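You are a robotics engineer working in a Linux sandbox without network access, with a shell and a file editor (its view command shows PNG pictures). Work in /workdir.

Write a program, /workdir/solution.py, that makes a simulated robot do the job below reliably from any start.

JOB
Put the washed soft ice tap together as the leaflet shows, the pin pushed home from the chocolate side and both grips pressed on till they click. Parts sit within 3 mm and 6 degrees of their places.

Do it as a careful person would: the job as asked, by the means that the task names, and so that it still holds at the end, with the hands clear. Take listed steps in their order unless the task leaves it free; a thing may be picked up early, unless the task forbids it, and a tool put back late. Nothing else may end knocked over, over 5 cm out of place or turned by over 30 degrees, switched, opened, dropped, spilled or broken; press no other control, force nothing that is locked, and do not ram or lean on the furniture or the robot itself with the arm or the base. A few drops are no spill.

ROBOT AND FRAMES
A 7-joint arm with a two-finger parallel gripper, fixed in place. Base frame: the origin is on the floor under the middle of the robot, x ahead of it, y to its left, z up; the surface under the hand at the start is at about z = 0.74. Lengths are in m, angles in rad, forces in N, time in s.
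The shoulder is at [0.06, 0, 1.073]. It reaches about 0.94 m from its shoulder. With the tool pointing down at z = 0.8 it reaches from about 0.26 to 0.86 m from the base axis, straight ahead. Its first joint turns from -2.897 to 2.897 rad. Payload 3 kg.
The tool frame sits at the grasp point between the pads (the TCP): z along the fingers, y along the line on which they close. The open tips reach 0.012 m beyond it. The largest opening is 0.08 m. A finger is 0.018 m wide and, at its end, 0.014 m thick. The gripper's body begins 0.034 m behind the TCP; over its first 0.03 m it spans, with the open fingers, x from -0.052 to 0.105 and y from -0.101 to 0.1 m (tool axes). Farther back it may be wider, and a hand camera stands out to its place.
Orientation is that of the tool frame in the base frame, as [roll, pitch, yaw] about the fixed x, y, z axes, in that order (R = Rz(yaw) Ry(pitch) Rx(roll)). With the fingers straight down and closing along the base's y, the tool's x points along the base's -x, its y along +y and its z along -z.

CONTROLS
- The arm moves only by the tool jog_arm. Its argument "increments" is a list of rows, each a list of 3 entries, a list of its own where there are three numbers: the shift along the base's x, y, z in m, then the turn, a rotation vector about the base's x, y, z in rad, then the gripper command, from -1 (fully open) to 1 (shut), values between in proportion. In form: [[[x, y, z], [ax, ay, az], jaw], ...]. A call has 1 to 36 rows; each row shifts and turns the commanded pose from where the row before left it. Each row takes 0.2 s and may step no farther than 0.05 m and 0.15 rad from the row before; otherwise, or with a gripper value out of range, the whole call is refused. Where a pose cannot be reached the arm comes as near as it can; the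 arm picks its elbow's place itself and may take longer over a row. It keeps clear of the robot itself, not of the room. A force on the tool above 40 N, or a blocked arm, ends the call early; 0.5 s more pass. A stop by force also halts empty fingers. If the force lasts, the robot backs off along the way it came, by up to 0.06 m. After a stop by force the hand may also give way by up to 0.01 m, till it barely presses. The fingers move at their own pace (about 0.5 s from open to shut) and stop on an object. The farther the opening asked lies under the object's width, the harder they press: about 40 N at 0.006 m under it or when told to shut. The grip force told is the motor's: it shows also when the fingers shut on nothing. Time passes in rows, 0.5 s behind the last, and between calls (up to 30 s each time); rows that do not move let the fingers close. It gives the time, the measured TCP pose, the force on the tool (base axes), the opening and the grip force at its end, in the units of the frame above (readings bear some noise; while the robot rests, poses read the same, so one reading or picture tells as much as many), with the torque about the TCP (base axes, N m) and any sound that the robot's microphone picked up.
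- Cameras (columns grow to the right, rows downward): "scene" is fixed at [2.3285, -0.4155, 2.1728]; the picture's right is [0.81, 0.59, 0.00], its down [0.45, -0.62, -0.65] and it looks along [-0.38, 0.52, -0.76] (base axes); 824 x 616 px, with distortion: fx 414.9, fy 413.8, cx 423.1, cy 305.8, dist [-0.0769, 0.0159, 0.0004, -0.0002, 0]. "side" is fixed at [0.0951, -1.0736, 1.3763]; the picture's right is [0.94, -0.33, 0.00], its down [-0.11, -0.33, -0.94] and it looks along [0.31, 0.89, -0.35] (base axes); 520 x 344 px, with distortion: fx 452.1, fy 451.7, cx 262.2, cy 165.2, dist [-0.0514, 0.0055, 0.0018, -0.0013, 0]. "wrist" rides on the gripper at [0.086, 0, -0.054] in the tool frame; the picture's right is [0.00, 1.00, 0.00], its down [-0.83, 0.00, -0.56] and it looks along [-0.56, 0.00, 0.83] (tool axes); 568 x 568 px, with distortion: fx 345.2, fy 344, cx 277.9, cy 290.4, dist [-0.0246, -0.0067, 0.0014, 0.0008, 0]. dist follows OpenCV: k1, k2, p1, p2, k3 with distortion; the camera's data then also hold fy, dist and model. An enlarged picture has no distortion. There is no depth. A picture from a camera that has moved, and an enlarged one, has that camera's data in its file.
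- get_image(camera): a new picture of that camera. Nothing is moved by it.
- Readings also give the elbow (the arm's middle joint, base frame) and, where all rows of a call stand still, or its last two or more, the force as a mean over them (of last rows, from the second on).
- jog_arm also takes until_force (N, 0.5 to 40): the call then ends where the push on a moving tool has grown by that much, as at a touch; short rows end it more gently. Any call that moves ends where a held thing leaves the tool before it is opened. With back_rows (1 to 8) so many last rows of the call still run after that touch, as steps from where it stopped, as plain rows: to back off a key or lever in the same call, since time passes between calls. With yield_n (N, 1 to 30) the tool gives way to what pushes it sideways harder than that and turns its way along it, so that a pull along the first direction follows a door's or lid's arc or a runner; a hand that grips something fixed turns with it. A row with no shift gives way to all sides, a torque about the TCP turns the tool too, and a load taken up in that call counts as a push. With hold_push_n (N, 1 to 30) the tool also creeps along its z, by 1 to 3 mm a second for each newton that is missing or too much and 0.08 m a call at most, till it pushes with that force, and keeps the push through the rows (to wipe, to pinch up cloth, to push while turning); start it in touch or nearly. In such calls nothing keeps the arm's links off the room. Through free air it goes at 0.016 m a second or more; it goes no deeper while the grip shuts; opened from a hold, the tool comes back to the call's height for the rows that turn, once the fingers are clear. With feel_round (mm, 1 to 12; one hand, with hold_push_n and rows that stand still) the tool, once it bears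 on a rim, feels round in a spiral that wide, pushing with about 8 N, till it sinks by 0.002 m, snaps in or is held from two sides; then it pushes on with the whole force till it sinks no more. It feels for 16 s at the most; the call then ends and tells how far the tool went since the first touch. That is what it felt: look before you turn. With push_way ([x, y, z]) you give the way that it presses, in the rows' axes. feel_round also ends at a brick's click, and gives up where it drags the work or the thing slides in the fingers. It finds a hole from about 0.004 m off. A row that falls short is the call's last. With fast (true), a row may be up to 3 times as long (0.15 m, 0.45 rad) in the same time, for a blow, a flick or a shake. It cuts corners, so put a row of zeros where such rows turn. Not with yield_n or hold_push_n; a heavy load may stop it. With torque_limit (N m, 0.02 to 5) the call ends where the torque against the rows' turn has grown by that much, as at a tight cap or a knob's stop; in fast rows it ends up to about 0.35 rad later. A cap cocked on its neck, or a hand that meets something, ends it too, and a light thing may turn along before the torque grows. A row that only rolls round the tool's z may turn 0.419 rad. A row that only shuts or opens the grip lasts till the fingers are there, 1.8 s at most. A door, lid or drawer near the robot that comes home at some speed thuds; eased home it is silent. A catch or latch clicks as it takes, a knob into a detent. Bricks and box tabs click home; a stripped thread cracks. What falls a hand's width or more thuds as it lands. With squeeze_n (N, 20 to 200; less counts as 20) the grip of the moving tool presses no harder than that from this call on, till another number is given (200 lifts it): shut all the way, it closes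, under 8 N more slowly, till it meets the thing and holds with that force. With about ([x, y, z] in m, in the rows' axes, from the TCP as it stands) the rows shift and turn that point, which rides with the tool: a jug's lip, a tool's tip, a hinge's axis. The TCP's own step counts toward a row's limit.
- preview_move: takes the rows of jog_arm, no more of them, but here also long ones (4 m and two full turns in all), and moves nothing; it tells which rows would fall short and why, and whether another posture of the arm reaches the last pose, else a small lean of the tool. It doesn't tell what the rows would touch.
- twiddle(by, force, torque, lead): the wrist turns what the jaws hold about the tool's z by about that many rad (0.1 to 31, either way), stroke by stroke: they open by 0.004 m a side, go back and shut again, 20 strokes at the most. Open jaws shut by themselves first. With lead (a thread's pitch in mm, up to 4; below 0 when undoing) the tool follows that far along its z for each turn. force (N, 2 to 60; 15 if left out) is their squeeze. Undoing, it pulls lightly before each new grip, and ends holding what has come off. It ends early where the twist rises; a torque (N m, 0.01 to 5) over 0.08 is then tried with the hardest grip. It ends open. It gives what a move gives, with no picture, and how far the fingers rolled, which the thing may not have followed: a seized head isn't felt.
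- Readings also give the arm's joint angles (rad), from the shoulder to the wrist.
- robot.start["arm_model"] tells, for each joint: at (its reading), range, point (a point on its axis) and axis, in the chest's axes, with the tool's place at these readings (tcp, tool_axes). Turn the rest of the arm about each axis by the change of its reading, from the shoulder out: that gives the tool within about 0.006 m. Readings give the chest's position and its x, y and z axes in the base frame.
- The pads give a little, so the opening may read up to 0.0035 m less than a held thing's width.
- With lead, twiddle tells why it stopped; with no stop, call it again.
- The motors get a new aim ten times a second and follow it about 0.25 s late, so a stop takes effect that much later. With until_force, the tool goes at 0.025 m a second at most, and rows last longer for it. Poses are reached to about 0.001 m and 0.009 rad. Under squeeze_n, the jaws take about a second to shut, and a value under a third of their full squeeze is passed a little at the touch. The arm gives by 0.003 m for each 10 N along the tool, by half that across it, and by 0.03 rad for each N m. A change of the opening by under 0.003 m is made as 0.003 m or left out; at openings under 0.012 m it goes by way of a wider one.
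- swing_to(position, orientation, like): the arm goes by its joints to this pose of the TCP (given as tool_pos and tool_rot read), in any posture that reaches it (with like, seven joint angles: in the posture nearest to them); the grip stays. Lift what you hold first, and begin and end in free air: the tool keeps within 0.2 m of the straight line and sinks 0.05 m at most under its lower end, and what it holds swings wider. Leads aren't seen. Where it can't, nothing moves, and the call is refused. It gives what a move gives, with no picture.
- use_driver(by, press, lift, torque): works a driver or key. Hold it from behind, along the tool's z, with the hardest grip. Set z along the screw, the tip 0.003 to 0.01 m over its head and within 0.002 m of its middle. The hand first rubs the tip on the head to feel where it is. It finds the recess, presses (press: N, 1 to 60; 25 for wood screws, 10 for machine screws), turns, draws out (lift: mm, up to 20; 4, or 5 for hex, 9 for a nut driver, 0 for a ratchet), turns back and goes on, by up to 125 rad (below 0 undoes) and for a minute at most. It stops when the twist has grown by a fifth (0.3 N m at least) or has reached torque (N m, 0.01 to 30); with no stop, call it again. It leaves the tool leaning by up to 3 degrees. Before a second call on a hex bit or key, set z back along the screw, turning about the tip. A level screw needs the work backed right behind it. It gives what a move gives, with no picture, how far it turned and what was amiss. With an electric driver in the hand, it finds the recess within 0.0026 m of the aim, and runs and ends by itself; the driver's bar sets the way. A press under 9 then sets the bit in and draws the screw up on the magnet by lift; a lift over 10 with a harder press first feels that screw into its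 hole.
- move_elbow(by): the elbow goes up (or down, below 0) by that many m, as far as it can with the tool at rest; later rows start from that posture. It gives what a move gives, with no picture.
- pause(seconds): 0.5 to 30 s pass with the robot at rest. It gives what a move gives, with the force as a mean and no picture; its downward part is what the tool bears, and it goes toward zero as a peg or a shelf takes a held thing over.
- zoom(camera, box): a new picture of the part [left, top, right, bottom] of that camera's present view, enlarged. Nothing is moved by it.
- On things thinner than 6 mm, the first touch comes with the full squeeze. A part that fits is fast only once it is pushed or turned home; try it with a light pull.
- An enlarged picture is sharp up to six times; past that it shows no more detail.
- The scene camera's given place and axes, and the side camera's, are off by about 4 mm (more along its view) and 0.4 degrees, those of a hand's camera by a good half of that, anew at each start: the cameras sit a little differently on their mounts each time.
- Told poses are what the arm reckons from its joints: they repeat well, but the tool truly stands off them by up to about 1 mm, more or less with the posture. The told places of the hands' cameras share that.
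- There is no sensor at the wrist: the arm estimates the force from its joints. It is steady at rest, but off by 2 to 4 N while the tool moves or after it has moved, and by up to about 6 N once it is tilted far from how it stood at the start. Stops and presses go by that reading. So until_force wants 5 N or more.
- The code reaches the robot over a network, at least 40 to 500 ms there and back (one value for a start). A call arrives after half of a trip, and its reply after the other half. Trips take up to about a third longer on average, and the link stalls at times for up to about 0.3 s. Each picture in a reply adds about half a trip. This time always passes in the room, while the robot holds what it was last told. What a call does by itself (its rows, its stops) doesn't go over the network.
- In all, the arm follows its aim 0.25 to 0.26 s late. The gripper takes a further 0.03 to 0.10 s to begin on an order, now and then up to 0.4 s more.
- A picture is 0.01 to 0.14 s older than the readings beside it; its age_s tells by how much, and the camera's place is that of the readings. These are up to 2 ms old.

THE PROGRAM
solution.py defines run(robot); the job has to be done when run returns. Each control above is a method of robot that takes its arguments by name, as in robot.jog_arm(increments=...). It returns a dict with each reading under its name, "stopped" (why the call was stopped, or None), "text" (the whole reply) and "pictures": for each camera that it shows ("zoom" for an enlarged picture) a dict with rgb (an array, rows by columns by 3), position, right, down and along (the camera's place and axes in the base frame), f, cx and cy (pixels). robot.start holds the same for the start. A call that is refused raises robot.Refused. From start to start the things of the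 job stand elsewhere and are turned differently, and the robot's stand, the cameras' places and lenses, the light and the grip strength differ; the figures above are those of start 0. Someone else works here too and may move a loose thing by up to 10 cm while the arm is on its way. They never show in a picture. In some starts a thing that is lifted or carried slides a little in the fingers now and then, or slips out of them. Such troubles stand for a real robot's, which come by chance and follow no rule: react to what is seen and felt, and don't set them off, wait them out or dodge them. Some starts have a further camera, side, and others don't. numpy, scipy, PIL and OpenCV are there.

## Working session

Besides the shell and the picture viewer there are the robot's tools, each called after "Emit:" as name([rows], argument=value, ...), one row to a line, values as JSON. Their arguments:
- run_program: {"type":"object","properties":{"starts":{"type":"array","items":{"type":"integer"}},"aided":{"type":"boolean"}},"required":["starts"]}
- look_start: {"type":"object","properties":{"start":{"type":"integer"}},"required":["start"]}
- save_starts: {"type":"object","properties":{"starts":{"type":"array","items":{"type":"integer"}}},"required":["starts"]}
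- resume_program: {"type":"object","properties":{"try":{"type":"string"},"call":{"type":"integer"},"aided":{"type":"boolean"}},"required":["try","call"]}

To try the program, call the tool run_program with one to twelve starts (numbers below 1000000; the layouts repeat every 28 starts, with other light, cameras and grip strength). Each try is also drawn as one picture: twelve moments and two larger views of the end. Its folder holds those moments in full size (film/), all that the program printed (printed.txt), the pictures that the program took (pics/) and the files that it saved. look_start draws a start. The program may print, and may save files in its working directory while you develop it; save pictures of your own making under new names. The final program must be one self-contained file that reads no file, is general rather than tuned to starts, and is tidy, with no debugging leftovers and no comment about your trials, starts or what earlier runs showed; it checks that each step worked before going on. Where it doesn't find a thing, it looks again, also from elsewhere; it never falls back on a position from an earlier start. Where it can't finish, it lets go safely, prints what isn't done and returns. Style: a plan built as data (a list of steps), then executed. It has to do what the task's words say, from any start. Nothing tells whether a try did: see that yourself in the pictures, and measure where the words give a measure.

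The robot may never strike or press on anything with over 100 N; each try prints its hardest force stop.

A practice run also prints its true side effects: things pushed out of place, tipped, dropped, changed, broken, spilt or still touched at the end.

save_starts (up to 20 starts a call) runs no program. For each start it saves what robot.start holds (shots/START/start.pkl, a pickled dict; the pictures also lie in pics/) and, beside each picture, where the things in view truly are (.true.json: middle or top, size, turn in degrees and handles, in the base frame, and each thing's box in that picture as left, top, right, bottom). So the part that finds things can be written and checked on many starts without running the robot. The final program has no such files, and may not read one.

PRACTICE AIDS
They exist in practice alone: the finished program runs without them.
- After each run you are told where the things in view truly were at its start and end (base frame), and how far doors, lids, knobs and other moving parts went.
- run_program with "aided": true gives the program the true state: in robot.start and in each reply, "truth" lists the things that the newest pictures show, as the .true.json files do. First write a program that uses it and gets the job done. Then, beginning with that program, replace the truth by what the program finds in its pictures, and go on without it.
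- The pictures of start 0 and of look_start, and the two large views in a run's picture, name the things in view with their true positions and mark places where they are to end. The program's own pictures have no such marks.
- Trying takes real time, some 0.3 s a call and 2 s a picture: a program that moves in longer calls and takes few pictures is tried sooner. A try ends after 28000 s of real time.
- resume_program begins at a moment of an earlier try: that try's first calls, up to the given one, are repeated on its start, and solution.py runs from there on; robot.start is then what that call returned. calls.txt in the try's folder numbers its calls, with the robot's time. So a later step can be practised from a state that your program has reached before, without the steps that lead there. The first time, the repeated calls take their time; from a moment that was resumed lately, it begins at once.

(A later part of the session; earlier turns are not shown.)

Emit:
run_program(starts=[264,265,266,267,268,269,270,271,272,273,274,275])

```text
start 264: the program ran to its end; ended at 542 s after 233 calls; force stops 0; side effects: none; picture: runs/046_start264/film.png
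truly, at the start (base frame, m): soft ice tap block middle [0.464, 0.672, 0.8], turned -175.0 degrees; draw valve middle [0.183, 0.822, 0.779], turned -147.0 degrees; vanilla lever middle [0.522, 0.51, 0.789], turned -31.0 degrees; draw valve middle [0.273, 0.626, 0.752], turned -138.0 degrees; chocolate lever middle [0.587, 0.443, 0.789], turned 138.0 degrees; pivot pin middle [0.517, 0.403, 0.762], turned -45.0 degrees; lever grip middle [0.218, 0.756, 0.764], turned 117.0 degrees; lever grip middle [0.178, 0.712, 0.764], turned -107.0 degrees
truly, at the end (base frame, m): soft ice tap block middle [0.464, 0.672, 0.8], turned -175.0 degrees; draw valve middle [0.493, 0.663, 0.827], turned -162.0 degrees; vanilla lever middle [0.492, 0.68, 0.877], turned -176.0 degrees; draw valve middle [0.437, 0.658, 0.827], turned -65.0 degrees; chocolate lever middle [0.435, 0.676, 0.877], turned -176.0 degrees; pivot pin middle [0.454, 0.693, 0.848], turned -175.0 degrees; lever grip middle [0.491, 0.696, 0.92], turned 73.0 degrees; lever grip middle [0.434, 0.692, 0.92], turned -4.0 degrees; soft ice tap leaflet middle [0.628, 0.833, 0.873], turned -48.0 degrees; valve board middle [0.234, 0.749, 0.751], turned -47.0 degrees; lever board middle [0.544, 0.439, 0.752], turned -45.0 degrees

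start 265: the program ran to its end; ended at 726 s after 351 calls; force stops 0; side effects: none; picture: runs/046_start265/film.png
truly, at the start (base frame, m): soft ice tap block middle [0.558, 0.268, 0.8], turned 179.0 degrees; draw valve middle [0.601, 0.404, 0.789], turned 70.0 degrees; vanilla lever middle [0.641, 0.17, 0.77], turned -176.0 degrees; draw valve middle [0.655, 0.395, 0.789], turned 140.0 degrees; chocolate lever middle [0.572, 0.174, 0.754], turned 80.0 degrees; pivot pin middle [0.551, 0.019, 0.762], turned -90.0 degrees; lever grip middle [0.445, 0.547, 0.752], turned 86.0 degrees; lever grip middle [0.588, 0.456, 0.764], turned 9.0 degrees; valve board middle [0.594, 0.471, 0.751], turned -96.0 degrees
truly, at the end (base frame, m): soft ice tap block middle [0.558, 0.268, 0.8], turned 179.0 degrees; draw valve middle [0.586, 0.256, 0.827], turned 119.0 degrees; vanilla lever middle [0.585, 0.273, 0.877], turned 179.0 degrees; draw valve middle [0.53, 0.256, 0.827], turned -158.0 degrees; chocolate lever middle [0.53, 0.275, 0.877], turned 179.0 degrees; pivot pin middle [0.551, 0.29, 0.848], turned 178.0 degrees; lever grip middle [0.53, 0.291, 0.92], turned 134.0 degrees; lever grip middle [0.586, 0.289, 0.92], turned 9.0 degrees; valve board middle [0.594, 0.471, 0.751], turned -96.0 degrees; soft ice tap leaflet middle [0.895, 0.276, 0.873], turned -90.0 degrees; lever board middle [0.595, 0.025, 0.752], turned -90.0 degrees
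slide the chocolate lever onto its valve: the chocolate lever is no longer where it was

start 266: the program ran to its end; ended at 531 s after 274 calls; force stops 0; side effects: none; picture: runs/046_start266/film.png
truly, at the start (base frame, m): soft ice tap block middle [0.698, 0.303, 0.8], turned -50.0 degrees; draw valve middle [0.602, 0.562, 0.789], turned -173.0 degrees; vanilla lever middle [0.655, 0.126, 0.789], turned -31.0 degrees; draw valve middle [0.654, 0.505, 0.789], turned -160.0 degrees; chocolate lever middle [0.641, 0.021, 0.789], turned 115.0 degrees; pivot pin middle [0.55, 0.06, 0.762], turned -94.0 degrees; lever grip middle [0.52, 0.414, 0.752], turned -80.0 degrees; lever grip middle [0.553, 0.535, 0.764], turned -111.0 degrees; lever board middle [0.595, 0.062, 0.752], turned -94.0 degrees
truly, at the end (base frame, m): soft ice tap block middle [0.648, 0.287, 0.8], turned -50.0 degrees; draw valve middle [0.674, 0.273, 0.827], turned 20.0 degrees; vanilla lever middle [0.625, 0.304, 0.877], turned -50.0 degrees; draw valve middle [0.639, 0.317, 0.827], turned -151.0 degrees; chocolate lever middle [0.66, 0.262, 0.877], turned -50.0 degrees; pivot pin middle [0.635, 0.267, 0.849], turned -50.0 degrees; lever grip middle [0.648, 0.251, 0.92], turned -162.0 degrees; lever grip middle [0.613, 0.294, 0.92], turned -162.0 degrees; soft ice tap leaflet middle [0.933, 0.318, 0.873], turned -93.0 degrees; lever board middle [0.595, 0.062, 0.752], turned -94.0 degrees; valve board middle [0.601, 0.515, 0.751], turned -87.0 degrees
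drop a valve into the vanilla bore: a move ended early: the held thing left the tool; the commanded pose is now the measured one

start 267: the program ran to its end; ended at 664 s after 279 calls; force stops 0; side effects: none; picture: runs/046_start267/film.png
truly, at the start (base frame, m): soft ice tap block middle [0.526, 0.644, 0.8], turned 119.0 degrees; draw valve middle [0.308, 0.839, 0.789], turned -81.0 degrees; vanilla lever middle [0.57, 0.458, 0.789], turned -93.0 degrees; draw valve middle [0.326, 0.716, 0.789], turned -53.0 degrees; chocolate lever middle [0.641, 0.436, 0.789], turned 97.0 degrees; pivot pin middle [0.592, 0.379, 0.762], turned -37.0 degrees; lever grip middle [0.388, 0.685, 0.752], turned -133.0 degrees; lever grip middle [0.129, 0.777, 0.752], turned 66.0 degrees
truly, at the end (base frame, m): soft ice tap block middle [0.519, 0.614, 0.8], turned 129.0 degrees; draw valve middle [0.492, 0.628, 0.827], turned -112.0 degrees; vanilla lever middle [0.54, 0.595, 0.877], turned 128.0 degrees; draw valve middle [0.526, 0.584, 0.827], turned -45.0 degrees; chocolate lever middle [0.506, 0.639, 0.877], turned 129.0 degrees; pivot pin middle [0.531, 0.633, 0.848], turned 128.0 degrees; lever grip middle [0.518, 0.65, 0.92], turned -121.0 degrees; lever grip middle [0.553, 0.605, 0.92], turned 137.0 degrees; lever board middle [0.614, 0.418, 0.752], turned -37.0 degrees; soft ice tap leaflet middle [0.655, 0.85, 0.873], turned -49.0 degrees; valve board middle [0.304, 0.75, 0.751], turned -45.0 degrees

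start 268: the program ran to its end; ended at 572 s after 250 calls; force stops 0; side effects: none; picture: runs/046_start268/film.png
truly, at the start (base frame, m): soft ice tap block middle [0.699, 0.321, 0.8], turned -10.0 degrees; draw valve middle [0.651, 0.572, 0.789], turned -72.0 degrees; vanilla lever middle [0.497, 0.223, 0.748], turned -35.0 degrees; draw valve middle [0.593, 0.464, 0.789], turned -92.0 degrees; chocolate lever middle [0.607, 0.085, 0.789], turned -103.0 degrees; pivot pin middle [0.535, 0.064, 0.762], turned -81.0 degrees; lever grip middle [0.554, 0.52, 0.764], turned 102.0 degrees; lever grip middle [0.563, 0.567, 0.764], turned 2.0 degrees; lever board middle [0.578, 0.076, 0.752], turned -81.0 degrees; valve board middle [0.588, 0.512, 0.751], turned -93.0 degrees
truly, at the end (base frame, m): soft ice tap block middle [0.666, 0.319, 0.8], turned -33.0 degrees; draw valve middle [0.696, 0.313, 0.827], turned -114.0 degrees; vanilla lever middle [0.639, 0.329, 0.877], turned -33.0 degrees; draw valve middle [0.649, 0.344, 0.827], turned -68.0 degrees; chocolate lever middle [0.685, 0.298, 0.877], turned -33.0 degrees; pivot pin middle [0.66, 0.296, 0.849], turned -32.0 degrees; lever grip middle [0.63, 0.315, 0.92], turned 60.0 degrees; lever grip middle [0.677, 0.285, 0.92], turned 111.0 degrees; soft ice tap leaflet middle [0.926, 0.295, 0.873], turned -85.0 degrees; valve board middle [0.588, 0.512, 0.751], turned -93.0 degrees; lever board middle [0.578, 0.076, 0.752], turned -81.0 degrees

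start 269: the program ran to its end; ended at 580 s after 263 calls; force stops 0; side effects: none; picture: runs/046_start269/film.png
truly, at the start (base frame, m): soft ice tap block middle [0.389, 0.584, 0.8], turned -167.0 degrees; draw valve middle [0.254, 0.67, 0.789], turned 137.0 degrees; vanilla lever middle [0.511, 0.489, 0.789], turned -91.0 degrees; draw valve middle [0.083, 0.66, 0.752], turned 136.0 degrees; chocolate lever middle [0.556, 0.425, 0.789], turned -78.0 degrees; pivot pin middle [0.482, 0.368, 0.762], turned -45.0 degrees; lever grip middle [0.106, 0.801, 0.754], turned -130.0 degrees; lever grip middle [0.163, 0.589, 0.754], turned 169.0 degrees; valve board middle [0.198, 0.714, 0.751], turned -45.0 degrees
truly, at the end (base frame, m): soft ice tap block middle [0.389, 0.584, 0.8], turned -167.0 degrees; draw valve middle [0.418, 0.578, 0.827], turned -179.0 degrees; vanilla lever middle [0.414, 0.596, 0.877], turned -168.0 degrees; draw valve middle [0.364, 0.566, 0.827], turned 11.0 degrees; chocolate lever middle [0.361, 0.583, 0.877], turned -167.0 degrees; pivot pin middle [0.376, 0.604, 0.848], turned -167.0 degrees; lever grip middle [0.411, 0.611, 0.92], turned -26.0 degrees; lever grip middle [0.357, 0.599, 0.92], turned 12.0 degrees; soft ice tap leaflet middle [0.549, 0.794, 0.873], turned -43.0 degrees; lever board middle [0.509, 0.403, 0.752], turned -45.0 degrees; valve board middle [0.198, 0.714, 0.751], turned -45.0 degrees

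start 270: the program ran to its end; ended at 577 s after 270 calls; force stops 0; side effects: none; picture: runs/046_start270/film.png
truly, at the start (base frame, m): soft ice tap block middle [0.409, 0.722, 0.8], turned 116.0 degrees; draw valve middle [0.097, 0.847, 0.752], turned -135.0 degrees; vanilla lever middle [0.51, 0.546, 0.789], turned 84.0 degrees; draw valve middle [0.082, 0.728, 0.752], turned -45.0 degrees; chocolate lever middle [0.412, 0.545, 0.779], turned 49.0 degrees; pivot pin middle [0.48, 0.436, 0.762], turned -52.0 degrees; lever grip middle [0.183, 0.719, 0.764], turned -70.0 degrees; lever grip middle [0.201, 0.772, 0.764], turned 94.0 degrees
truly, at the end (base frame, m): soft ice tap block middle [0.409, 0.688, 0.8], turned 137.0 degrees; draw valve middle [0.38, 0.698, 0.827], turned -133.0 degrees; vanilla lever middle [0.433, 0.673, 0.877], turned 137.0 degrees; draw valve middle [0.421, 0.66, 0.827], turned -115.0 degrees; chocolate lever middle [0.392, 0.711, 0.877], turned 137.0 degrees; pivot pin middle [0.418, 0.709, 0.848], turned 137.0 degrees; lever grip middle [0.403, 0.722, 0.92], turned -113.0 degrees; lever grip middle [0.444, 0.684, 0.92], turned -127.0 degrees; soft ice tap leaflet middle [0.55, 0.886, 0.873], turned -49.0 degrees; lever board middle [0.511, 0.468, 0.752], turned -52.0 degrees; valve board middle [0.198, 0.785, 0.751], turned -45.0 degrees

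start 271: the program ran to its end; ended at 894 s after 416 calls; force stops 0; side effects: none; picture: runs/046_start271/film.png
truly, at the start (base frame, m): soft ice tap block middle [0.65, 0.214, 0.8], turned -166.0 degrees; draw valve middle [0.593, 0.411, 0.789], turned 25.0 degrees; vanilla lever middle [0.607, -0.088, 0.789], turned -111.0 degrees; draw valve middle [0.663, 0.407, 0.789], turned -62.0 degrees; chocolate lever middle [0.582, 0.11, 0.756], turned 85.0 degrees; pivot pin middle [0.551, -0.031, 0.762], turned -90.0 degrees; lever grip middle [0.588, 0.572, 0.752], turned 177.0 degrees; lever grip middle [0.526, 0.439, 0.764], turned 160.0 degrees; lever board middle [0.595, -0.025, 0.752], turned -90.0 degrees
truly, at the end (base frame, m): soft ice tap block middle [0.65, 0.214, 0.8], turned -166.0 degrees; draw valve middle [0.681, 0.209, 0.827], turned 81.0 degrees; vanilla lever middle [0.676, 0.226, 0.877], turned -165.0 degrees; draw valve middle [0.626, 0.195, 0.827], turned -8.0 degrees; chocolate lever middle [0.622, 0.213, 0.877], turned -166.0 degrees; pivot pin middle [0.638, 0.233, 0.848], turned -166.0 degrees; lever grip middle [0.618, 0.228, 0.92], turned -77.0 degrees; lever grip middle [0.672, 0.241, 0.92], turned 106.0 degrees; soft ice tap leaflet middle [0.912, 0.223, 0.873], turned -84.0 degrees; valve board middle [0.595, 0.415, 0.751], turned -90.0 degrees; lever board middle [0.595, -0.025, 0.752], turned -90.0 degrees
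slide the chocolate lever onto its valve: a move ended early: the held thing left the tool; the commanded pose is now the measured one
slide the chocolate lever onto its valve: a move ended early: the held thing left the tool; the commanded pose is now the measured one

start 272: the program ran to its end; ended at 726 s after 335 calls; force stops 0; side effects: none; picture: runs/046_start272/film.png
truly, at the start (base frame, m): soft ice tap block middle [0.394, 0.542, 0.8], turned -120.0 degrees; draw valve middle [0.246, 0.573, 0.752], turned 142.0 degrees; vanilla lever middle [0.594, 0.471, 0.789], turned -49.0 degrees; draw valve middle [0.329, 0.671, 0.789], turned 145.0 degrees; chocolate lever middle [0.637, 0.413, 0.789], turned -56.0 degrees; pivot pin middle [0.556, 0.362, 0.762], turned -50.0 degrees; lever grip middle [0.365, 0.723, 0.764], turned -43.0 degrees; lever grip middle [0.222, 0.689, 0.764], turned -158.0 degrees
truly, at the end (base frame, m): soft ice tap block middle [0.394, 0.542, 0.8], turned -120.0 degrees; draw valve middle [0.419, 0.56, 0.827], turned 9.0 degrees; vanilla lever middle [0.404, 0.569, 0.877], turned -120.0 degrees; draw valve middle [0.39, 0.512, 0.827], turned 29.0 degrees; chocolate lever middle [0.375, 0.52, 0.877], turned -120.0 degrees; pivot pin middle [0.371, 0.546, 0.849], turned -121.0 degrees; lever grip middle [0.361, 0.528, 0.92], turned -44.0 degrees; lever grip middle [0.39, 0.577, 0.92], turned -87.0 degrees; valve board middle [0.268, 0.714, 0.751], turned -45.0 degrees; soft ice tap leaflet middle [0.609, 0.815, 0.873], turned -49.0 degrees; lever board middle [0.587, 0.395, 0.752], turned -50.0 degrees
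drop a valve into the vanilla bore: a move ended early: the held thing left the tool; the commanded pose is now the measured one
slide the chocolate lever onto its valve: a move ended early: the held thing left the tool; the commanded pose is now the measured one

start 273: the program ran to its end; ended at 1023 s after 420 calls; force stops 0; side effects: none; picture: runs/046_start273/film.png
truly, at the start (base frame, m): soft ice tap block middle [0.623, 0.087, 0.8], turned -16.0 degrees; draw valve middle [0.602, 0.345, 0.789], turned 37.0 degrees; vanilla lever middle [0.604, -0.114, 0.789], turned 4.0 degrees; draw valve middle [0.554, 0.244, 0.789], turned -151.0 degrees; chocolate lever middle [0.667, -0.164, 0.789], turned -130.0 degrees; pivot pin middle [0.544, -0.143, 0.762], turned -82.0 degrees; lever grip middle [0.585, 0.294, 0.764], turned 87.0 degrees; lever grip middle [0.69, 0.311, 0.752], turned 92.0 degrees; lever board middle [0.587, -0.131, 0.752], turned -82.0 degrees
truly, at the end (base frame, m): soft ice tap block middle [0.623, 0.087, 0.8], turned -16.0 degrees; draw valve middle [0.6, 0.107, 0.827], turned 59.0 degrees; vanilla lever middle [0.594, 0.089, 0.877], turned -17.0 degrees; draw valve middle [0.654, 0.091, 0.827], turned -108.0 degrees; chocolate lever middle [0.649, 0.074, 0.877], turned -16.0 degrees; pivot pin middle [0.624, 0.064, 0.848], turned -16.0 degrees; lever grip middle [0.59, 0.074, 0.92], turned 111.0 degrees; lever grip middle [0.644, 0.059, 0.92], turned 128.0 degrees; lever board middle [0.587, -0.131, 0.752], turned -82.0 degrees; soft ice tap leaflet middle [0.904, 0.107, 0.873], turned -82.0 degrees; valve board middle [0.595, 0.315, 0.751], turned -90.0 degrees
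slide the vanilla lever onto its valve: a move ended early: the held thing left the tool; the commanded pose is now the measured one
slide the vanilla lever onto its valve: a move ended early: the held thing left the tool; the commanded pose is now the measured one
slide the vanilla lever onto its valve: a move ended early: the held thing left the tool; the commanded pose is now the measured one

start 274: the program ran to its end; ended at 571 s after 269 calls; force stops 0; side effects: none; picture: runs/046_start274/film.png
truly, at the start (base frame, m): soft ice tap block middle [0.607, 0.193, 0.8], turned -63.0 degrees; draw valve middle [0.623, 0.53, 0.752], turned -1.0 degrees; vanilla lever middle [0.612, 0.045, 0.789], turned -47.0 degrees; draw valve middle [0.712, 0.441, 0.752], turned -91.0 degrees; chocolate lever middle [0.611, -0.044, 0.789], turned -69.0 degrees; pivot pin middle [0.551, -0.032, 0.762], turned -85.0 degrees; lever grip middle [0.662, 0.383, 0.764], turned -89.0 degrees; lever grip middle [0.569, 0.483, 0.764], turned 42.0 degrees; lever board middle [0.594, -0.023, 0.752], turned -85.0 degrees
truly, at the end (base frame, m): soft ice tap block middle [0.695, 0.227, 0.8], turned -63.0 degrees; draw valve middle [0.693, 0.258, 0.827], turned 26.0 degrees; vanilla lever middle [0.677, 0.25, 0.877], turned -63.0 degrees; draw valve middle [0.718, 0.208, 0.827], turned -80.0 degrees; chocolate lever middle [0.703, 0.2, 0.877], turned -63.0 degrees; pivot pin middle [0.679, 0.211, 0.848], turned -63.0 degrees; lever grip middle [0.663, 0.242, 0.92], turned 148.0 degrees; lever grip middle [0.689, 0.193, 0.92], turned 30.0 degrees; soft ice tap leaflet middle [0.906, 0.192, 0.873], turned -99.0 degrees; valve board middle [0.59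, 0.409, 0.751], turned -91.0 degrees; lever board middle [0.594, -0.023, 0.752], turned -85.0 degrees
drop a valve into the vanilla bore: the tap block is no longer where it was

start 275: the program ran to its end; ended at 447 s after 219 calls; force stops 0; side effects: none; picture: runs/046_start275/film.png
truly, at the start (base frame, m): soft ice tap block middle [0.415, 0.597, 0.8], turned 154.0 degrees; draw valve middle [0.151, 0.693, 0.789], turned 31.0 degrees; vanilla lever middle [0.492, 0.436, 0.789], turned 70.0 degrees; draw valve middle [0.26, 0.727, 0.789], turned -95.0 degrees; chocolate lever middle [0.509, 0.479, 0.789], turned 43.0 degrees; pivot pin middle [0.481, 0.368, 0.762], turned -45.0 degrees; lever grip middle [0.21, 0.804, 0.764], turned -17.0 degrees; lever grip middle [0.168, 0.643, 0.764], turned 119.0 degrees; lever board middle [0.509, 0.403, 0.752], turned -45.0 degrees
truly, at the end (base frame, m): soft ice tap block middle [0.415, 0.597, 0.8], turned 154.0 degrees; draw valve middle [0.435, 0.574, 0.827], turned 64.0 degrees; vanilla lever middle [0.442, 0.59, 0.877], turned 153.0 degrees; draw valve middle [0.384, 0.599, 0.827], turned -81.0 degrees; chocolate lever middle [0.392, 0.614, 0.877], turned 154.0 degrees; pivot pin middle [0.418, 0.62, 0.849], turned 154.0 degrees; lever grip middle [0.399, 0.628, 0.92], turned -64.0 degrees; lever grip middle [0.45, 0.604, 0.92], turned -116.0 degrees; soft ice tap leaflet middle [0.547, 0.788, 0.873], turned -51.0 degrees; lever board middle [0.509, 0.403, 0.752], turned -45.0 degrees; valve board middle [0.185, 0.73, 0.751], turned -65.0 degrees
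```

```bash
cd /workdir && for s in 266 274 275; do echo == $s; cat runs/046_start$s/printed.txt | head -20; ls runs/046_start$s; done; head -70 runs/046_start266/calls.txt | cut -c1-200; grep -n "def make_way" -A60 solution.py | head -120
```

```text
== 266
drop a valve into the vanilla bore: a move ended early: the held thing left the tool; the commanded pose is now the measured one
calls.txt
film
film.png
pics
printed.txt
solution.py
== 274
drop a valve into the vanilla bore: the tap block is no longer where it was
calls.txt
film
film.png
pics
printed.txt
solution.py
== 275
calls.txt
film
film.png
pics
printed.txt
solution.py
1 1.1 s jog_arm
2 3.6 s swing_to
3 3.7 s get_image
4 6.6 s swing_to
5 6.7 s get_image
6 8.8 s swing_to
7 8.9 s get_image
8 13.7 s swing_to
9 13.8 s zoom
10 18.3 s swing_to
11 18.4 s zoom
12 20.3 s swing_to
13 20.4 s zoom
14 21.6 s swing_to
15 27.3 s swing_to
16 28.3 s swing_to
17 28.4 s zoom
18 29.4 s swing_to
19 31.1 s swing_to
20 31.2 s zoom
21 52.8 s swing_to
22 52.8 s zoom
23 57.4 s swing_to
24 57.5 s zoom
25 60.5 s swing_to
26 62.0 s swing_to
27 62.1 s zoom
28 66.5 s swing_to
29 66.6 s zoom
30 69.4 s swing_to
31 69.5 s zoom
32 73.5 s swing_to
33 73.6 s zoom
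34 75.9 s swing_to
35 76.0 s zoom
36 79.6 s swing_to
37 79.7 s zoom
38 82.4 s swing_to
39 83.8 s swing_to
40 83.9 s zoom
41 88.8 s swing_to
42 89.8 s swing_to
43 89.8 s zoom
44 91.8 s swing_to
45 91.9 s zoom
46 96.9 s swing_to
47 97.0 s zoom
48 99.3 s swing_to
49 101.8 s swing_to
50 102.1 s zoom
51 107.3 s swing_to
52 107.4 s zoom
53 110.3 s jog_arm
54 113.3 s swing_to
55 113.5 s zoom
56 115.9 s jog_arm
57 120.5 s jog_arm
58 121.5 s jog_arm
59 122.9 s jog_arm
60 125.1 s jog_arm
61 125.2 s zoom
62 127.3 s swing_to
63 128.8 s swing_to
64 128.9 s get_image
65 130.0 s jog_arm
66 132.2 s swing_to
67 132.3 s get_image
68 135.2 s swing_to
69 135.3 s get_image
70 138.2 s swing_to
2070:    def make_way(self, part):
2071-        """Slide the block aside for a while if that lets the hand get at this part; tell whether it does."""
2072-        scene, place = self.scene, self.scene.the(BLOCK).at
2073-        around = scene.obstacles(part, *scene.tap)
2074-        takes = list(itertools.islice(((grasp, skew) for skew in SKEWS for grasp in grasps(part.kind)
2075-                                       if reach_to_take(self.kinematics, around, part, grasp, np.inf, skew=skew)), 30))
2076-        for yaw, far, side in itertools.product((0, -0.35, 0.35), (0.07, 0.1, 0.14, 0.18), (0, -0.4, 0.4, -0.8, 0.8)):
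2077-            target = nudge(place, np.r_[-far * heading(scene.bearing(place[:3, 3]) + side), yaw * Z])
2078-            if np.linalg.norm(target[:2, 3]) < 0.52 or self.leeway(target) < -2 * MM:
2079-                continue
2080-            moved = [(shape, target @ inverse(place) @ at) for shape, at in placed(scene.tap)]
2081-            obstacles = Obstacles(scene.table, around.things + moved)
2082-            if any(reach_to_take(self.kinematics, obstacles, part, grasp, grasp.cost + 4, skew=skew)
2083-                   for grasp, skew in takes) and self.slide_block(target):
2084-                self.block_place = place if self.block_place is None else self.block_place
2085-                self.fetched, self.stale, self.shoves = [], True, 0
2086-                return True
2087-        return False
2088-
2089-    def put_block_back(self):
2090-        """Slide the block back to its place, unless it is there or a few tries have got it as near as they can."""
2091-        self.shoves += 1
2092-        off = pose_distances(BLOCK.shape, self.block_place[None], self.scene.the(BLOCK).at, False)[0]
2093-        self.stale = off > 7 * MM and self.shoves < 4 and self.slide_block(self.block_place, RELIEF)
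2094-        if not self.stale:
2095-            self.block_place = None
2096-
2097-    def seat(self, step):
2098-        """The part's pose at home and its way there, in the base frame."""
2099-        block = self.scene.the(BLOCK).at
2100-        return block @ step.home, block[:3, :3] @ step.way
2101-
2102-    def table_goals(self, step, part=None):
2103-        """The ways to set a part down at a free place, but for the one in which it lies there already."""
2104-        scene, shape = self.scene, step.kind.shape
2105-        place, home = scene.free_place(part), self.seat(step)[0]
2106-        fitted = pose(turn((scene.bearing(place) - scene.bearing(home[:3, 3])) * Z) @ home[:3, :3])
2107-        for faces, price in LAYS[step.kind]:
2108-            if part and part in self.fetched and min(angle(face[2, :3], part.at[2, :3]) for face in faces) < 0.3:
2109-                continue
2110-            ends = []
2111-            for face, yaw in itertools.product(faces, (0, -45, 45, -90, 90)):
2112-                if abs(face[2, 2]) < 0.5 and step.kind is not PIN:
2113-                    bearing = scene.bearing(place) + np.pi - np.arctan2(face[1, 2], face[0, 2])
2114-                else:
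2115-                    bearing = np.arctan2(*(fitted @ inverse(face))[[1, 0], 0])
2116-                end = spin(Z, yaw + np.degrees(bearing)) @ face
2117-                end[:3, 3] = place - apply(end, shape.middle) * (1, 1, 0) - apply(end, shape.corners)[:, 2].min() * Z
2118-                if yaw == 0 or abs(face[2, 2]) < 0.99 or not step.kind.turned:
2119-                    ends.append(spun(step.kind, end))
2120-            yield Goal(np.vstack(ends), -30 * MM * Z, price)
2121-
2122-    def goals(self, step, sure, part=None):
2123-        """Where a part may be brought: to the table, or to its seat if the hold is sure and the block in its place."""
2124-        seats = seat_goals(step, self.scene.the(BLOCK).at) if sure and self.block_place is None else []
2125-        return [*seats, *self.table_goals(step, part)]
2126-
2127-    def last_goal(self):
2128-        """The way to set the held part down just as it is held, with the fingers pointing down."""
2129-        hold = self.scene.held
2130-        length = max(apply(hold.at, hold.kind.shape.corners)[:, 2].max(), TIP + 3 * MM)
```

View /workdir/runs/046_start266/film.png

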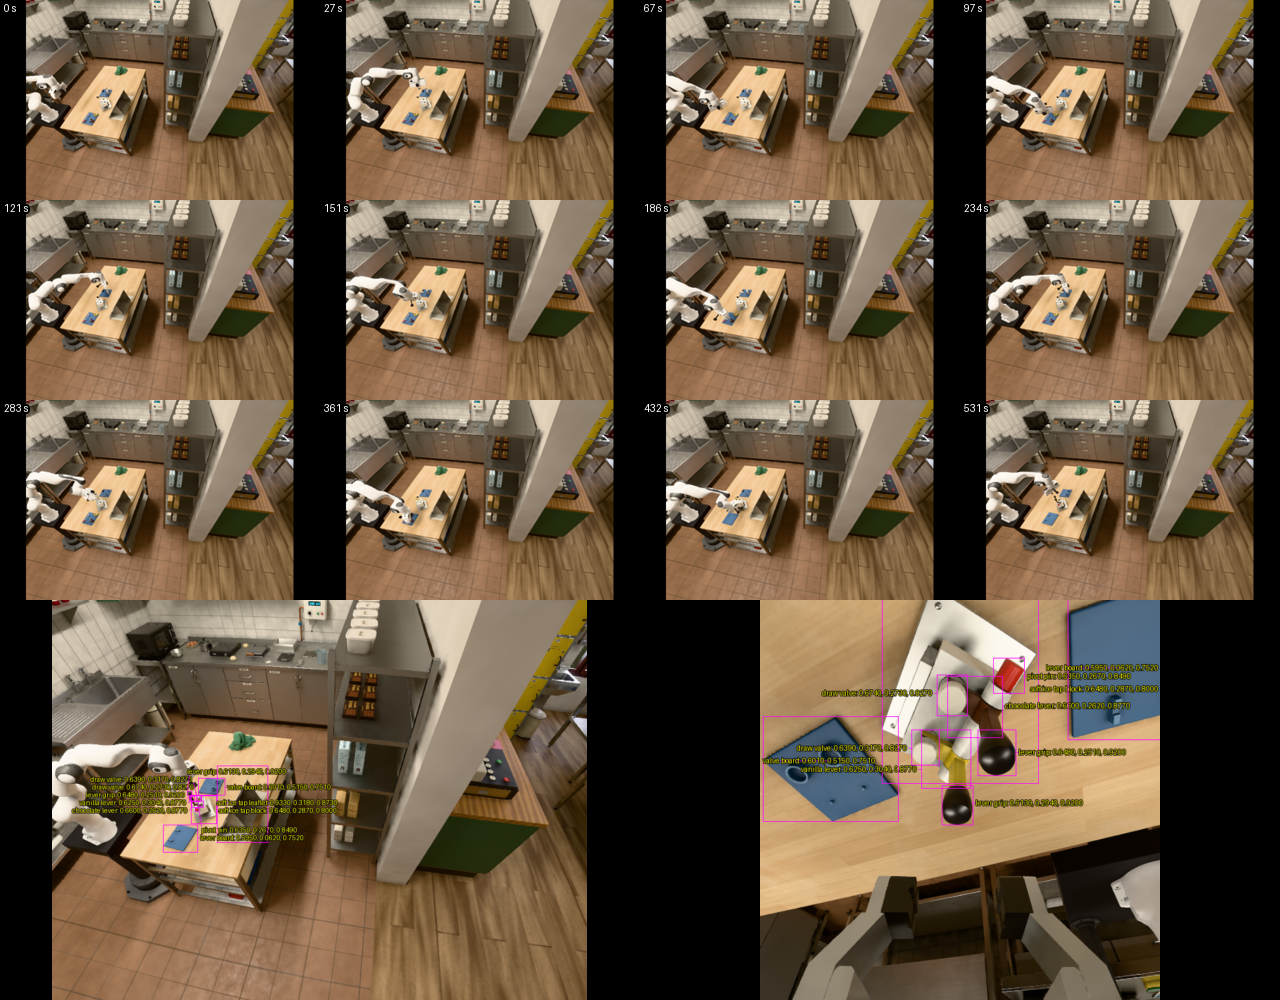

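View /workdir/runs/046_start275/film.png

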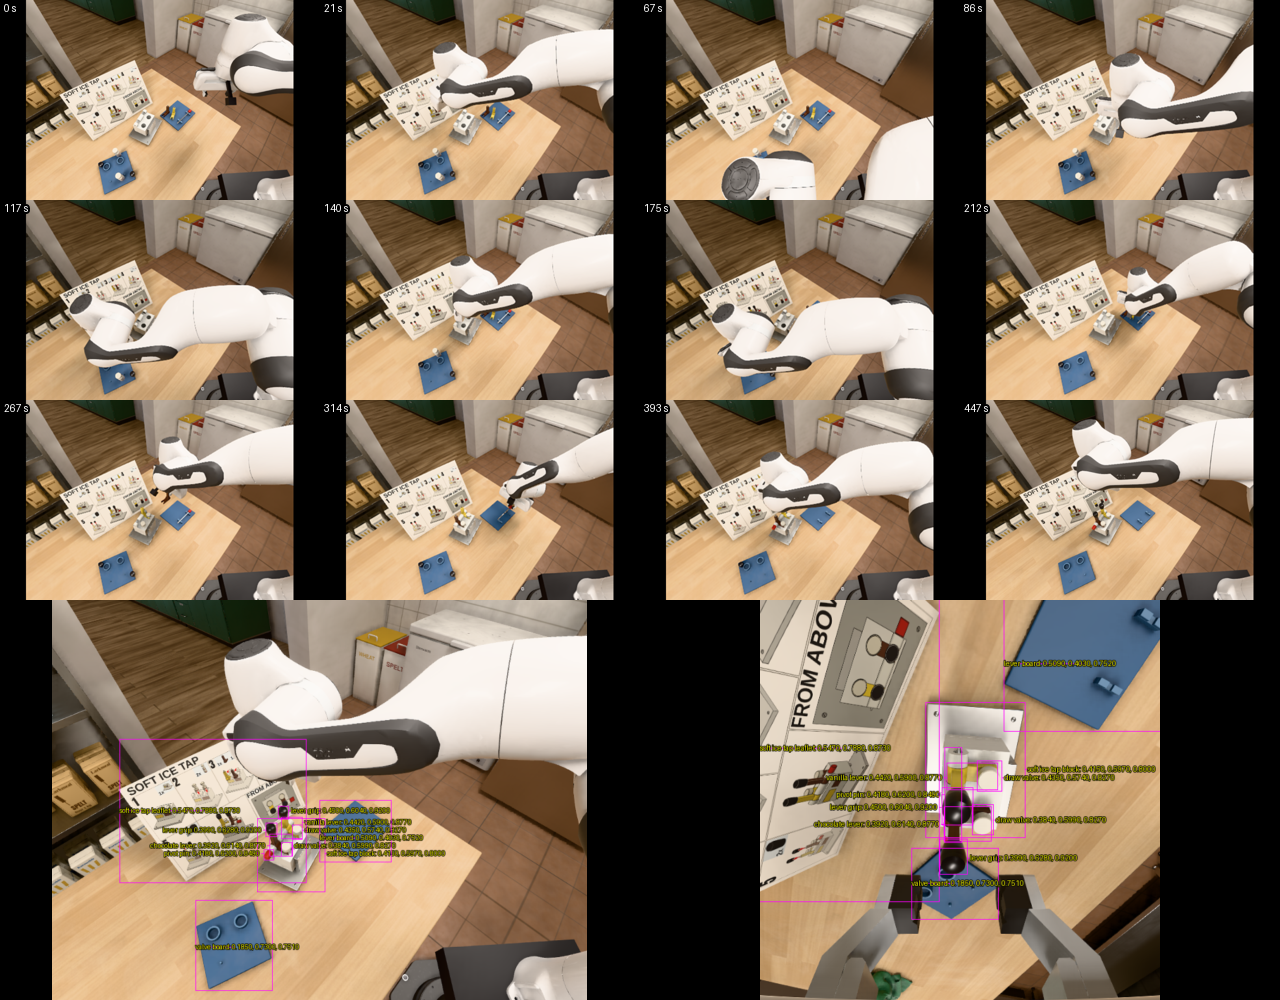

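```bash
cd /workdir && cat t65.py; ls runs/046_start266/pics | grep png | head -60 | tr '\n' ' '; echo; sed -n 70,130p runs/046_start266/calls.txt | tr '\n' ';'; echo; grep -n "NEARING\|def slide_block\|def follow_block\|def leeway" solution.py; sed -n '/def slide_block/,/def make_way/p' solution.py
```

```text
from dev import *
import sys
d=sys.argv[1]; ims=[]
for c in map(int,sys.argv[2:]):
    p=callpic(d,c); p=loadpic(p) if isinstance(p,str) else p
    im=cv2.resize(p['rgb'][::-1,::-1,::-1],(480,480)); cv2.putText(im,str(c),(5,470),0,0.8,(0,0,255),2); ims.append(im)
while len(ims)%3: ims.append(ims[0]*0)
cv2.imwrite('v/c.png',np.vstack([np.hstack(ims[k:k+3]) for k in range(0,len(ims),3)]))
000_scene.png 000_side.png 000_wrist.png 003_wrist.png 006_wrist.png 008_wrist.png 011_zoom.png 013_zoom.png 016_zoom.png 021_zoom.png 024_zoom.png 027_zoom.png 029_zoom.png 033_zoom.png 036_zoom.png 038_zoom.png 041_zoom.png 043_zoom.png 046_zoom.png 049_zoom.png 053_zoom.png 055_zoom.png 058_zoom.png 061_zoom.png 064_zoom.png 068_zoom.png 075_zoom.png 079_wrist.png 082_wrist.png 085_wrist.png 087_wrist.png 090_zoom.png 092_zoom.png 094_zoom.png 098_zoom.png 100_zoom.png 103_zoom.png 105_zoom.png 109_zoom.png 112_zoom.png 114_zoom.png 117_zoom.png 119_zoom.png 121_zoom.png 125_zoom.png 127_zoom.png 129_zoom.png 132_zoom.png 134_zoom.png 136_zoom.png 140_zoom.png 147_zoom.png 150_zoom.png 151_zoom.png 160_zoom.png 164_zoom.png 170_zoom.png 174_zoom.png 175_zoom.png 185_zoom.png 
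70 138.2 s swing_to;71 138.3 s get_image;72 143.1 s swing_to;73 143.2 s zoom;74 148.0 s swing_to;75 148.1 s zoom;76 149.9 s swing_to;77 150.0 s zoom;78 151.1 s swing_to;79 156.8 s swing_to;80 156.9 s zoom;81 158.7 s swing_to;82 158.8 s zoom;83 164.4 s swing_to;84 164.5 s zoom;85 168.6 s swing_to;86 168.7 s zoom;87 172.2 s swing_to;88 173.6 s swing_to;89 173.7 s zoom;90 178.7 s swing_to;91 179.5 s swing_to;92 179.6 s zoom;93 181.7 s swing_to;94 181.7 s zoom;95 186.4 s swing_to;96 186.5 s zoom;97 188.7 s swing_to;98 188.8 s zoom;99 193.1 s swing_to;100 193.2 s zoom;101 196.6 s swing_to;102 198.2 s swing_to;103 198.3 s zoom;104 203.0 s swing_to;105 203.1 s zoom;106 205.7 s swing_to;107 205.8 s zoom;108 210.0 s swing_to;109 210.0 s zoom;110 214.7 s swing_to;111 214.8 s zoom;112 219.6 s swing_to;113 219.7 s zoom;114 222.0 s jog_arm;115 224.3 s swing_to;116 224.4 s zoom;117 227.0 s jog_arm;118 231.6 s jog_arm;119 232.6 s jog_arm;120 233.9 s jog_arm;121 236.1 s jog_arm;122 236.2 s zoom;123 237.8 s swing_to;124 239.8 s swing_to;125 239.9 s zoom;126 240.1 s zoom;127 242.6 s jog_arm;128 250.6 s jog_arm;129 255.5 s jog_arm;130 256.3 s jog_arm;
1499:    def follow_block(self):
1858:NEARING = Nearing("bring the block within reach", 40 * MM, 22)
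1869:PLAN = [NEARING, *VALVE_STEPS, NEARING, *LEVER_STEPS, PIN_STEP, *GRIP_STEPS, *LAST_LOOK]
1870:FITTINGS = [step for step in dict.fromkeys(PLAN) if step is not NEARING]
2013:    def leeway(self, target):
2032:    def slide_block(self, target, relief=0.0):
    def slide_block(self, target, relief=0.0):
        """Slide the block to this pose, with the hand raised by the relief; tell whether it could get hold of it."""
        arm, scene, block = self.arm, self.scene, self.scene.the(BLOCK)
        for width, holds in BLOCK_HOLDS:
            tools, ends, opening = block.at @ holds, target @ holds, width + 6 * MM
            usable = scene.obstacles(*scene.tap).hand_gaps(ends, opening) > 2 * MM
            usable &= self.kinematics.postures(ends)[1] > 0.03
            stages = [(opening, backed(tools, share * STANDOFF), None) for share in (0, 1, 0.4)]
            reach = best_reach(self.kinematics, scene.obstacles(), stages,
                               prices=np.where(usable, 100 * holds[:, 2, 3], np.inf))
            if reach:
                break
        else:
            return False
        hold = inverse(block.at) @ reach.tool
        arm.jaws(opening)
        scene.travel(reach.entry, reach.joints)
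        scene.check_block()
        if not self.close_on(block.at @ hold, width, 2.5 * MM):
            self.let_go(opening)
            raise Trouble("the fingers missed the block")
        arm.jog(shift(relief * Z) @ arm.aim)
        arm.jog(shift(relief * Z) @ target @ hold, 2 * MM, until_force=28)
        arm.jog(shift(-relief * Z) @ arm.aim)
        arm.jog(arm.tool)
        moved = arm.tool @ inverse(hold)
        scene.note(BLOCK, frame(Z, moved[:3, 1], np.r_[moved[:2, 3], scene.table]))
        self.let_go(opening)
        return True

    def draw_near(self, step):
        """If it is worth while, slide the block to a handier place."""
        target = self.handier_place(step)
        if target is not None and self.slide_block(target):
            self.neared = True
            self.scene.measure_block()
        return True

    def make_way(self, part):
```

```bash
cd /workdir && ls runs/046_start266/film; python - <<'E'
import cv2,glob,numpy as np
fs=sorted(glob.glob('runs/046_start266/film/*'))
fs=[f for f in fs if f.endswith('png') or f.endswith('jpg')]
ims=[]
for f in fs[:12]:
    im=cv2.imread(f); h,w=im.shape[:2]
    c=im[int(h*.38):int(h*.68),int(w*.17):int(w*.43)]
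    c=cv2.resize(c,(400,350),interpolation=cv2.INTER_CUBIC); cv2.putText(c,f.split('/')[-1],(3,15),0,0.5,(0,0,255),1); ims.append(c)
cv2.imwrite('v/f266.png',np.vstack([np.hstack(ims[k:k+4]) for k in range(0,12,4)]))
E
```

```text
00_0s.png
01_27s.png
02_67s.png
03_97s.png
04_121s.png
05_151s.png
06_186s.png
07_234s.png
08_283s.png
09_361s.png
10_432s.png
11_531s.png
```

View /workdir/v/f266.png

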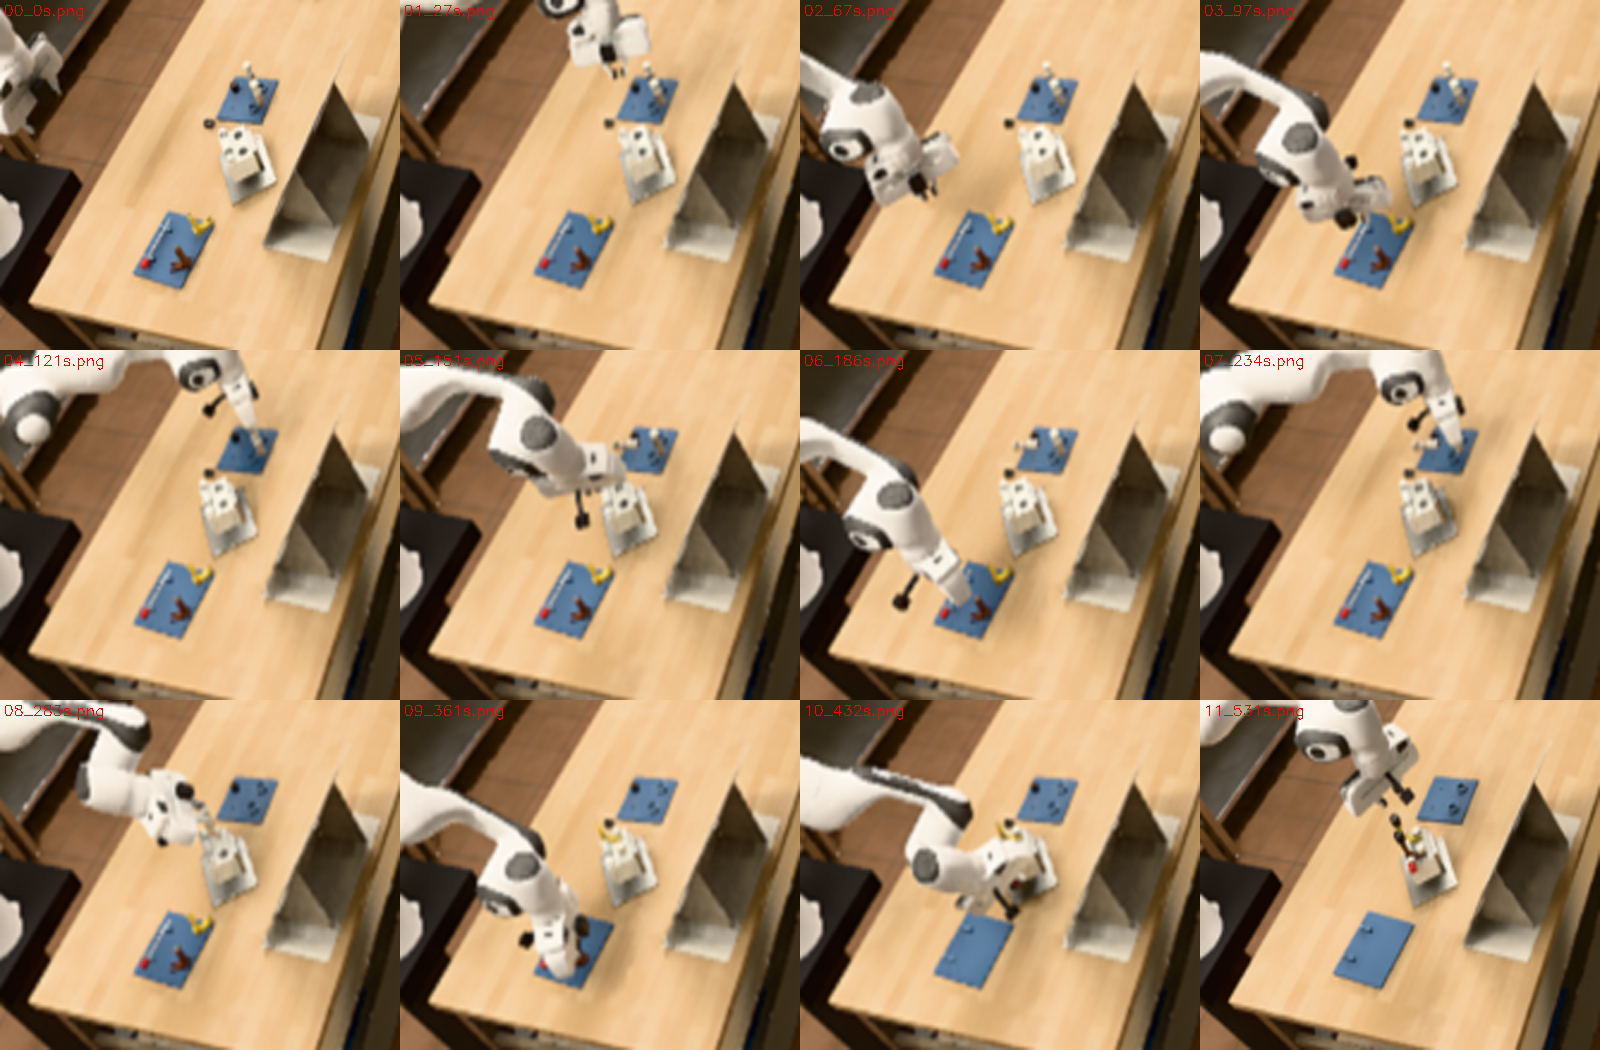

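Emit:
run_program(starts=[276,277,278,279])

```text
start 276: the program ran to its end; ended at 514 s after 236 calls; force stops 0; side effects: none; picture: runs/047_start276/film.png
truly, at the start (base frame, m): soft ice tap block middle [0.28, 0.66, 0.8], turned -175.0 degrees; draw valve middle [-0.019, 0.736, 0.752], turned -44.0 degrees; vanilla lever middle [0.493, 0.519, 0.789], turned -145.0 degrees; draw valve middle [0.194, 0.821, 0.789], turned 14.0 degrees; chocolate lever middle [0.414, 0.597, 0.779], turned -59.0 degrees; pivot pin middle [0.423, 0.428, 0.762], turned -44.0 degrees; lever grip middle [0.123, 0.692, 0.764], turned 30.0 degrees; lever grip middle [0.167, 0.731, 0.764], turned -134.0 degrees; lever board middle [0.449, 0.464, 0.752], turned -44.0 degrees
truly, at the end (base frame, m): soft ice tap block middle [0.249, 0.58, 0.8], turned -171.0 degrees; draw valve middle [0.224, 0.563, 0.827], turned 111.0 degrees; vanilla lever middle [0.275, 0.589, 0.877], turned -171.0 degrees; draw valve middle [0.278, 0.572, 0.827], turned 14.0 degrees; chocolate lever middle [0.22, 0.58, 0.877], turned -170.0 degrees; pivot pin middle [0.237, 0.6, 0.848], turned -171.0 degrees; lever grip middle [0.273, 0.605, 0.92], turned 100.0 degrees; lever grip middle [0.218, 0.596, 0.92], turned -142.0 degrees; lever board middle [0.45, 0.464, 0.752], turned -44.0 degrees; valve board middle [0.127, 0.785, 0.751], turned -45.0 degrees; soft ice tap leaflet middle [0.457, 0.878, 0.873], turned -50.0 degrees
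drop a valve into the vanilla bore: the tap block is no longer where it was

start 277: the program ran to its end; ended at 591 s after 271 calls; force stops 0; side effects: none; picture: runs/047_start277/film.png
truly, at the start (base frame, m): soft ice tap block middle [0.321, 0.613, 0.8], turned -159.0 degrees; draw valve middle [0.123, 0.687, 0.752], turned 136.0 degrees; vanilla lever middle [0.488, 0.494, 0.789], turned 60.0 degrees; draw valve middle [0.197, 0.79, 0.789], turned -26.0 degrees; chocolate lever middle [0.552, 0.513, 0.789], turned 163.0 degrees; pivot pin middle [0.491, 0.43, 0.762], turned -38.0 degrees; lever grip middle [0.122, 0.77, 0.764], turned 23.0 degrees; lever grip middle [0.163, 0.834, 0.764], turned 175.0 degrees
truly, at the end (base frame, m): soft ice tap block middle [0.321, 0.614, 0.8], turned -159.0 degrees; draw valve middle [0.298, 0.592, 0.827], turned 29.0 degrees; vanilla lever middle [0.344, 0.628, 0.877], turned -159.0 degrees; draw valve middle [0.351, 0.612, 0.827], turned 43.0 degrees; chocolate lever middle [0.293, 0.609, 0.877], turned -159.0 degrees; pivot pin middle [0.306, 0.631, 0.848], turned -159.0 degrees; lever grip middle [0.338, 0.643, 0.92], turned 13.0 degrees; lever grip middle [0.287, 0.624, 0.92], turned -166.0 degrees; valve board middle [0.198, 0.785, 0.751], turned -45.0 degrees; lever board middle [0.514, 0.469, 0.752], turned -37.0 degrees; soft ice tap leaflet middle [0.526, 0.889, 0.873], turned -44.0 degrees
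drop a valve into the chocolate bore: a move ended early: the held thing left the tool; the commanded pose is now the measured one

start 278: the program ran to its end; ended at 538 s after 269 calls; force stops 0; side effects: none; picture: runs/047_start278/film.png
truly, at the start (base frame, m): soft ice tap block middle [0.658, 0.144, 0.8], turned 58.0 degrees; draw valve middle [0.712, 0.396, 0.752], turned 92.0 degrees; vanilla lever middle [0.626, -0.009, 0.789], turned 162.0 degrees; draw valve middle [0.63, 0.482, 0.752], turned 2.0 degrees; chocolate lever middle [0.668, -0.097, 0.789], turned -2.0 degrees; pivot pin middle [0.551, -0.081, 0.762], turned -90.0 degrees; lever grip middle [0.471, 0.23, 0.752], turned -53.0 degrees; lever grip middle [0.552, 0.415, 0.764], turned -137.0 degrees; valve board middle [0.595, 0.365, 0.751], turned -90.0 degrees
truly, at the end (base frame, m): soft ice tap block middle [0.658, 0.144, 0.8], turned 58.0 degrees; draw valve middle [0.663, 0.174, 0.827], turned 60.0 degrees; vanilla lever middle [0.648, 0.118, 0.877], turned 57.0 degrees; draw valve middle [0.633, 0.127, 0.827], turned 113.0 degrees; chocolate lever middle [0.677, 0.165, 0.877], turned 58.0 degrees; pivot pin middle [0.68, 0.139, 0.849], turned 58.0 degrees; lever grip middle [0.691, 0.156, 0.92], turned 37.0 degrees; lever grip middle [0.661, 0.109, 0.92], turned -168.0 degrees; soft ice tap leaflet middle [0.916, 0.213, 0.873], turned -94.0 degrees; lever board middle [0.595, -0.075, 0.752], turned -90.0 degrees; valve board middle [0.595, 0.365, 0.751], turned -90.0 degrees
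push the pin home from the chocolate side: the tap block is no longer where it was

start 279: the program ran to its end; ended at 531 s after 250 calls; force stops 0; side effects: none; picture: runs/047_start279/film.png
truly, at the start (base frame, m): soft ice tap block middle [0.619, 0.324, 0.8], turned -68.0 degrees; draw valve middle [0.64, 0.526, 0.789], turned -55.0 degrees; vanilla lever middle [0.659, 0.027, 0.789], turned -13.0 degrees; draw valve middle [0.707, 0.55, 0.752], turned -96.0 degrees; chocolate lever middle [0.575, 0.218, 0.748], turned 139.0 degrees; pivot pin middle [0.545, 0.073, 0.762], turned -91.0 degrees; lever grip middle [0.496, 0.529, 0.752], turned 91.0 degrees; lever grip middle [0.559, 0.492, 0.764], turned -86.0 degrees; lever board middle [0.589, 0.078, 0.752], turned -91.0 degrees
truly, at the end (base frame, m): soft ice tap block middle [0.619, 0.324, 0.8], turned -68.0 degrees; draw valve middle [0.62, 0.354, 0.827], turned -70.0 degrees; vanilla lever middle [0.603, 0.348, 0.877], turned -68.0 degrees; draw valve middle [0.64, 0.303, 0.827], turned -67.0 degrees; chocolate lever middle [0.624, 0.296, 0.877], turned -68.0 degrees; pivot pin middle [0.602, 0.309, 0.848], turned -68.0 degrees; lever grip middle [0.609, 0.29, 0.92], turned -27.0 degrees; lever grip middle [0.588, 0.342, 0.92], turned -74.0 degrees; valve board middle [0.592, 0.529, 0.751], turned -86.0 degrees; soft ice tap leaflet middle [0.93, 0.318, 0.873], turned -94.0 degrees; lever board middle [0.589, 0.078, 0.752], turned -91.0 degrees
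```

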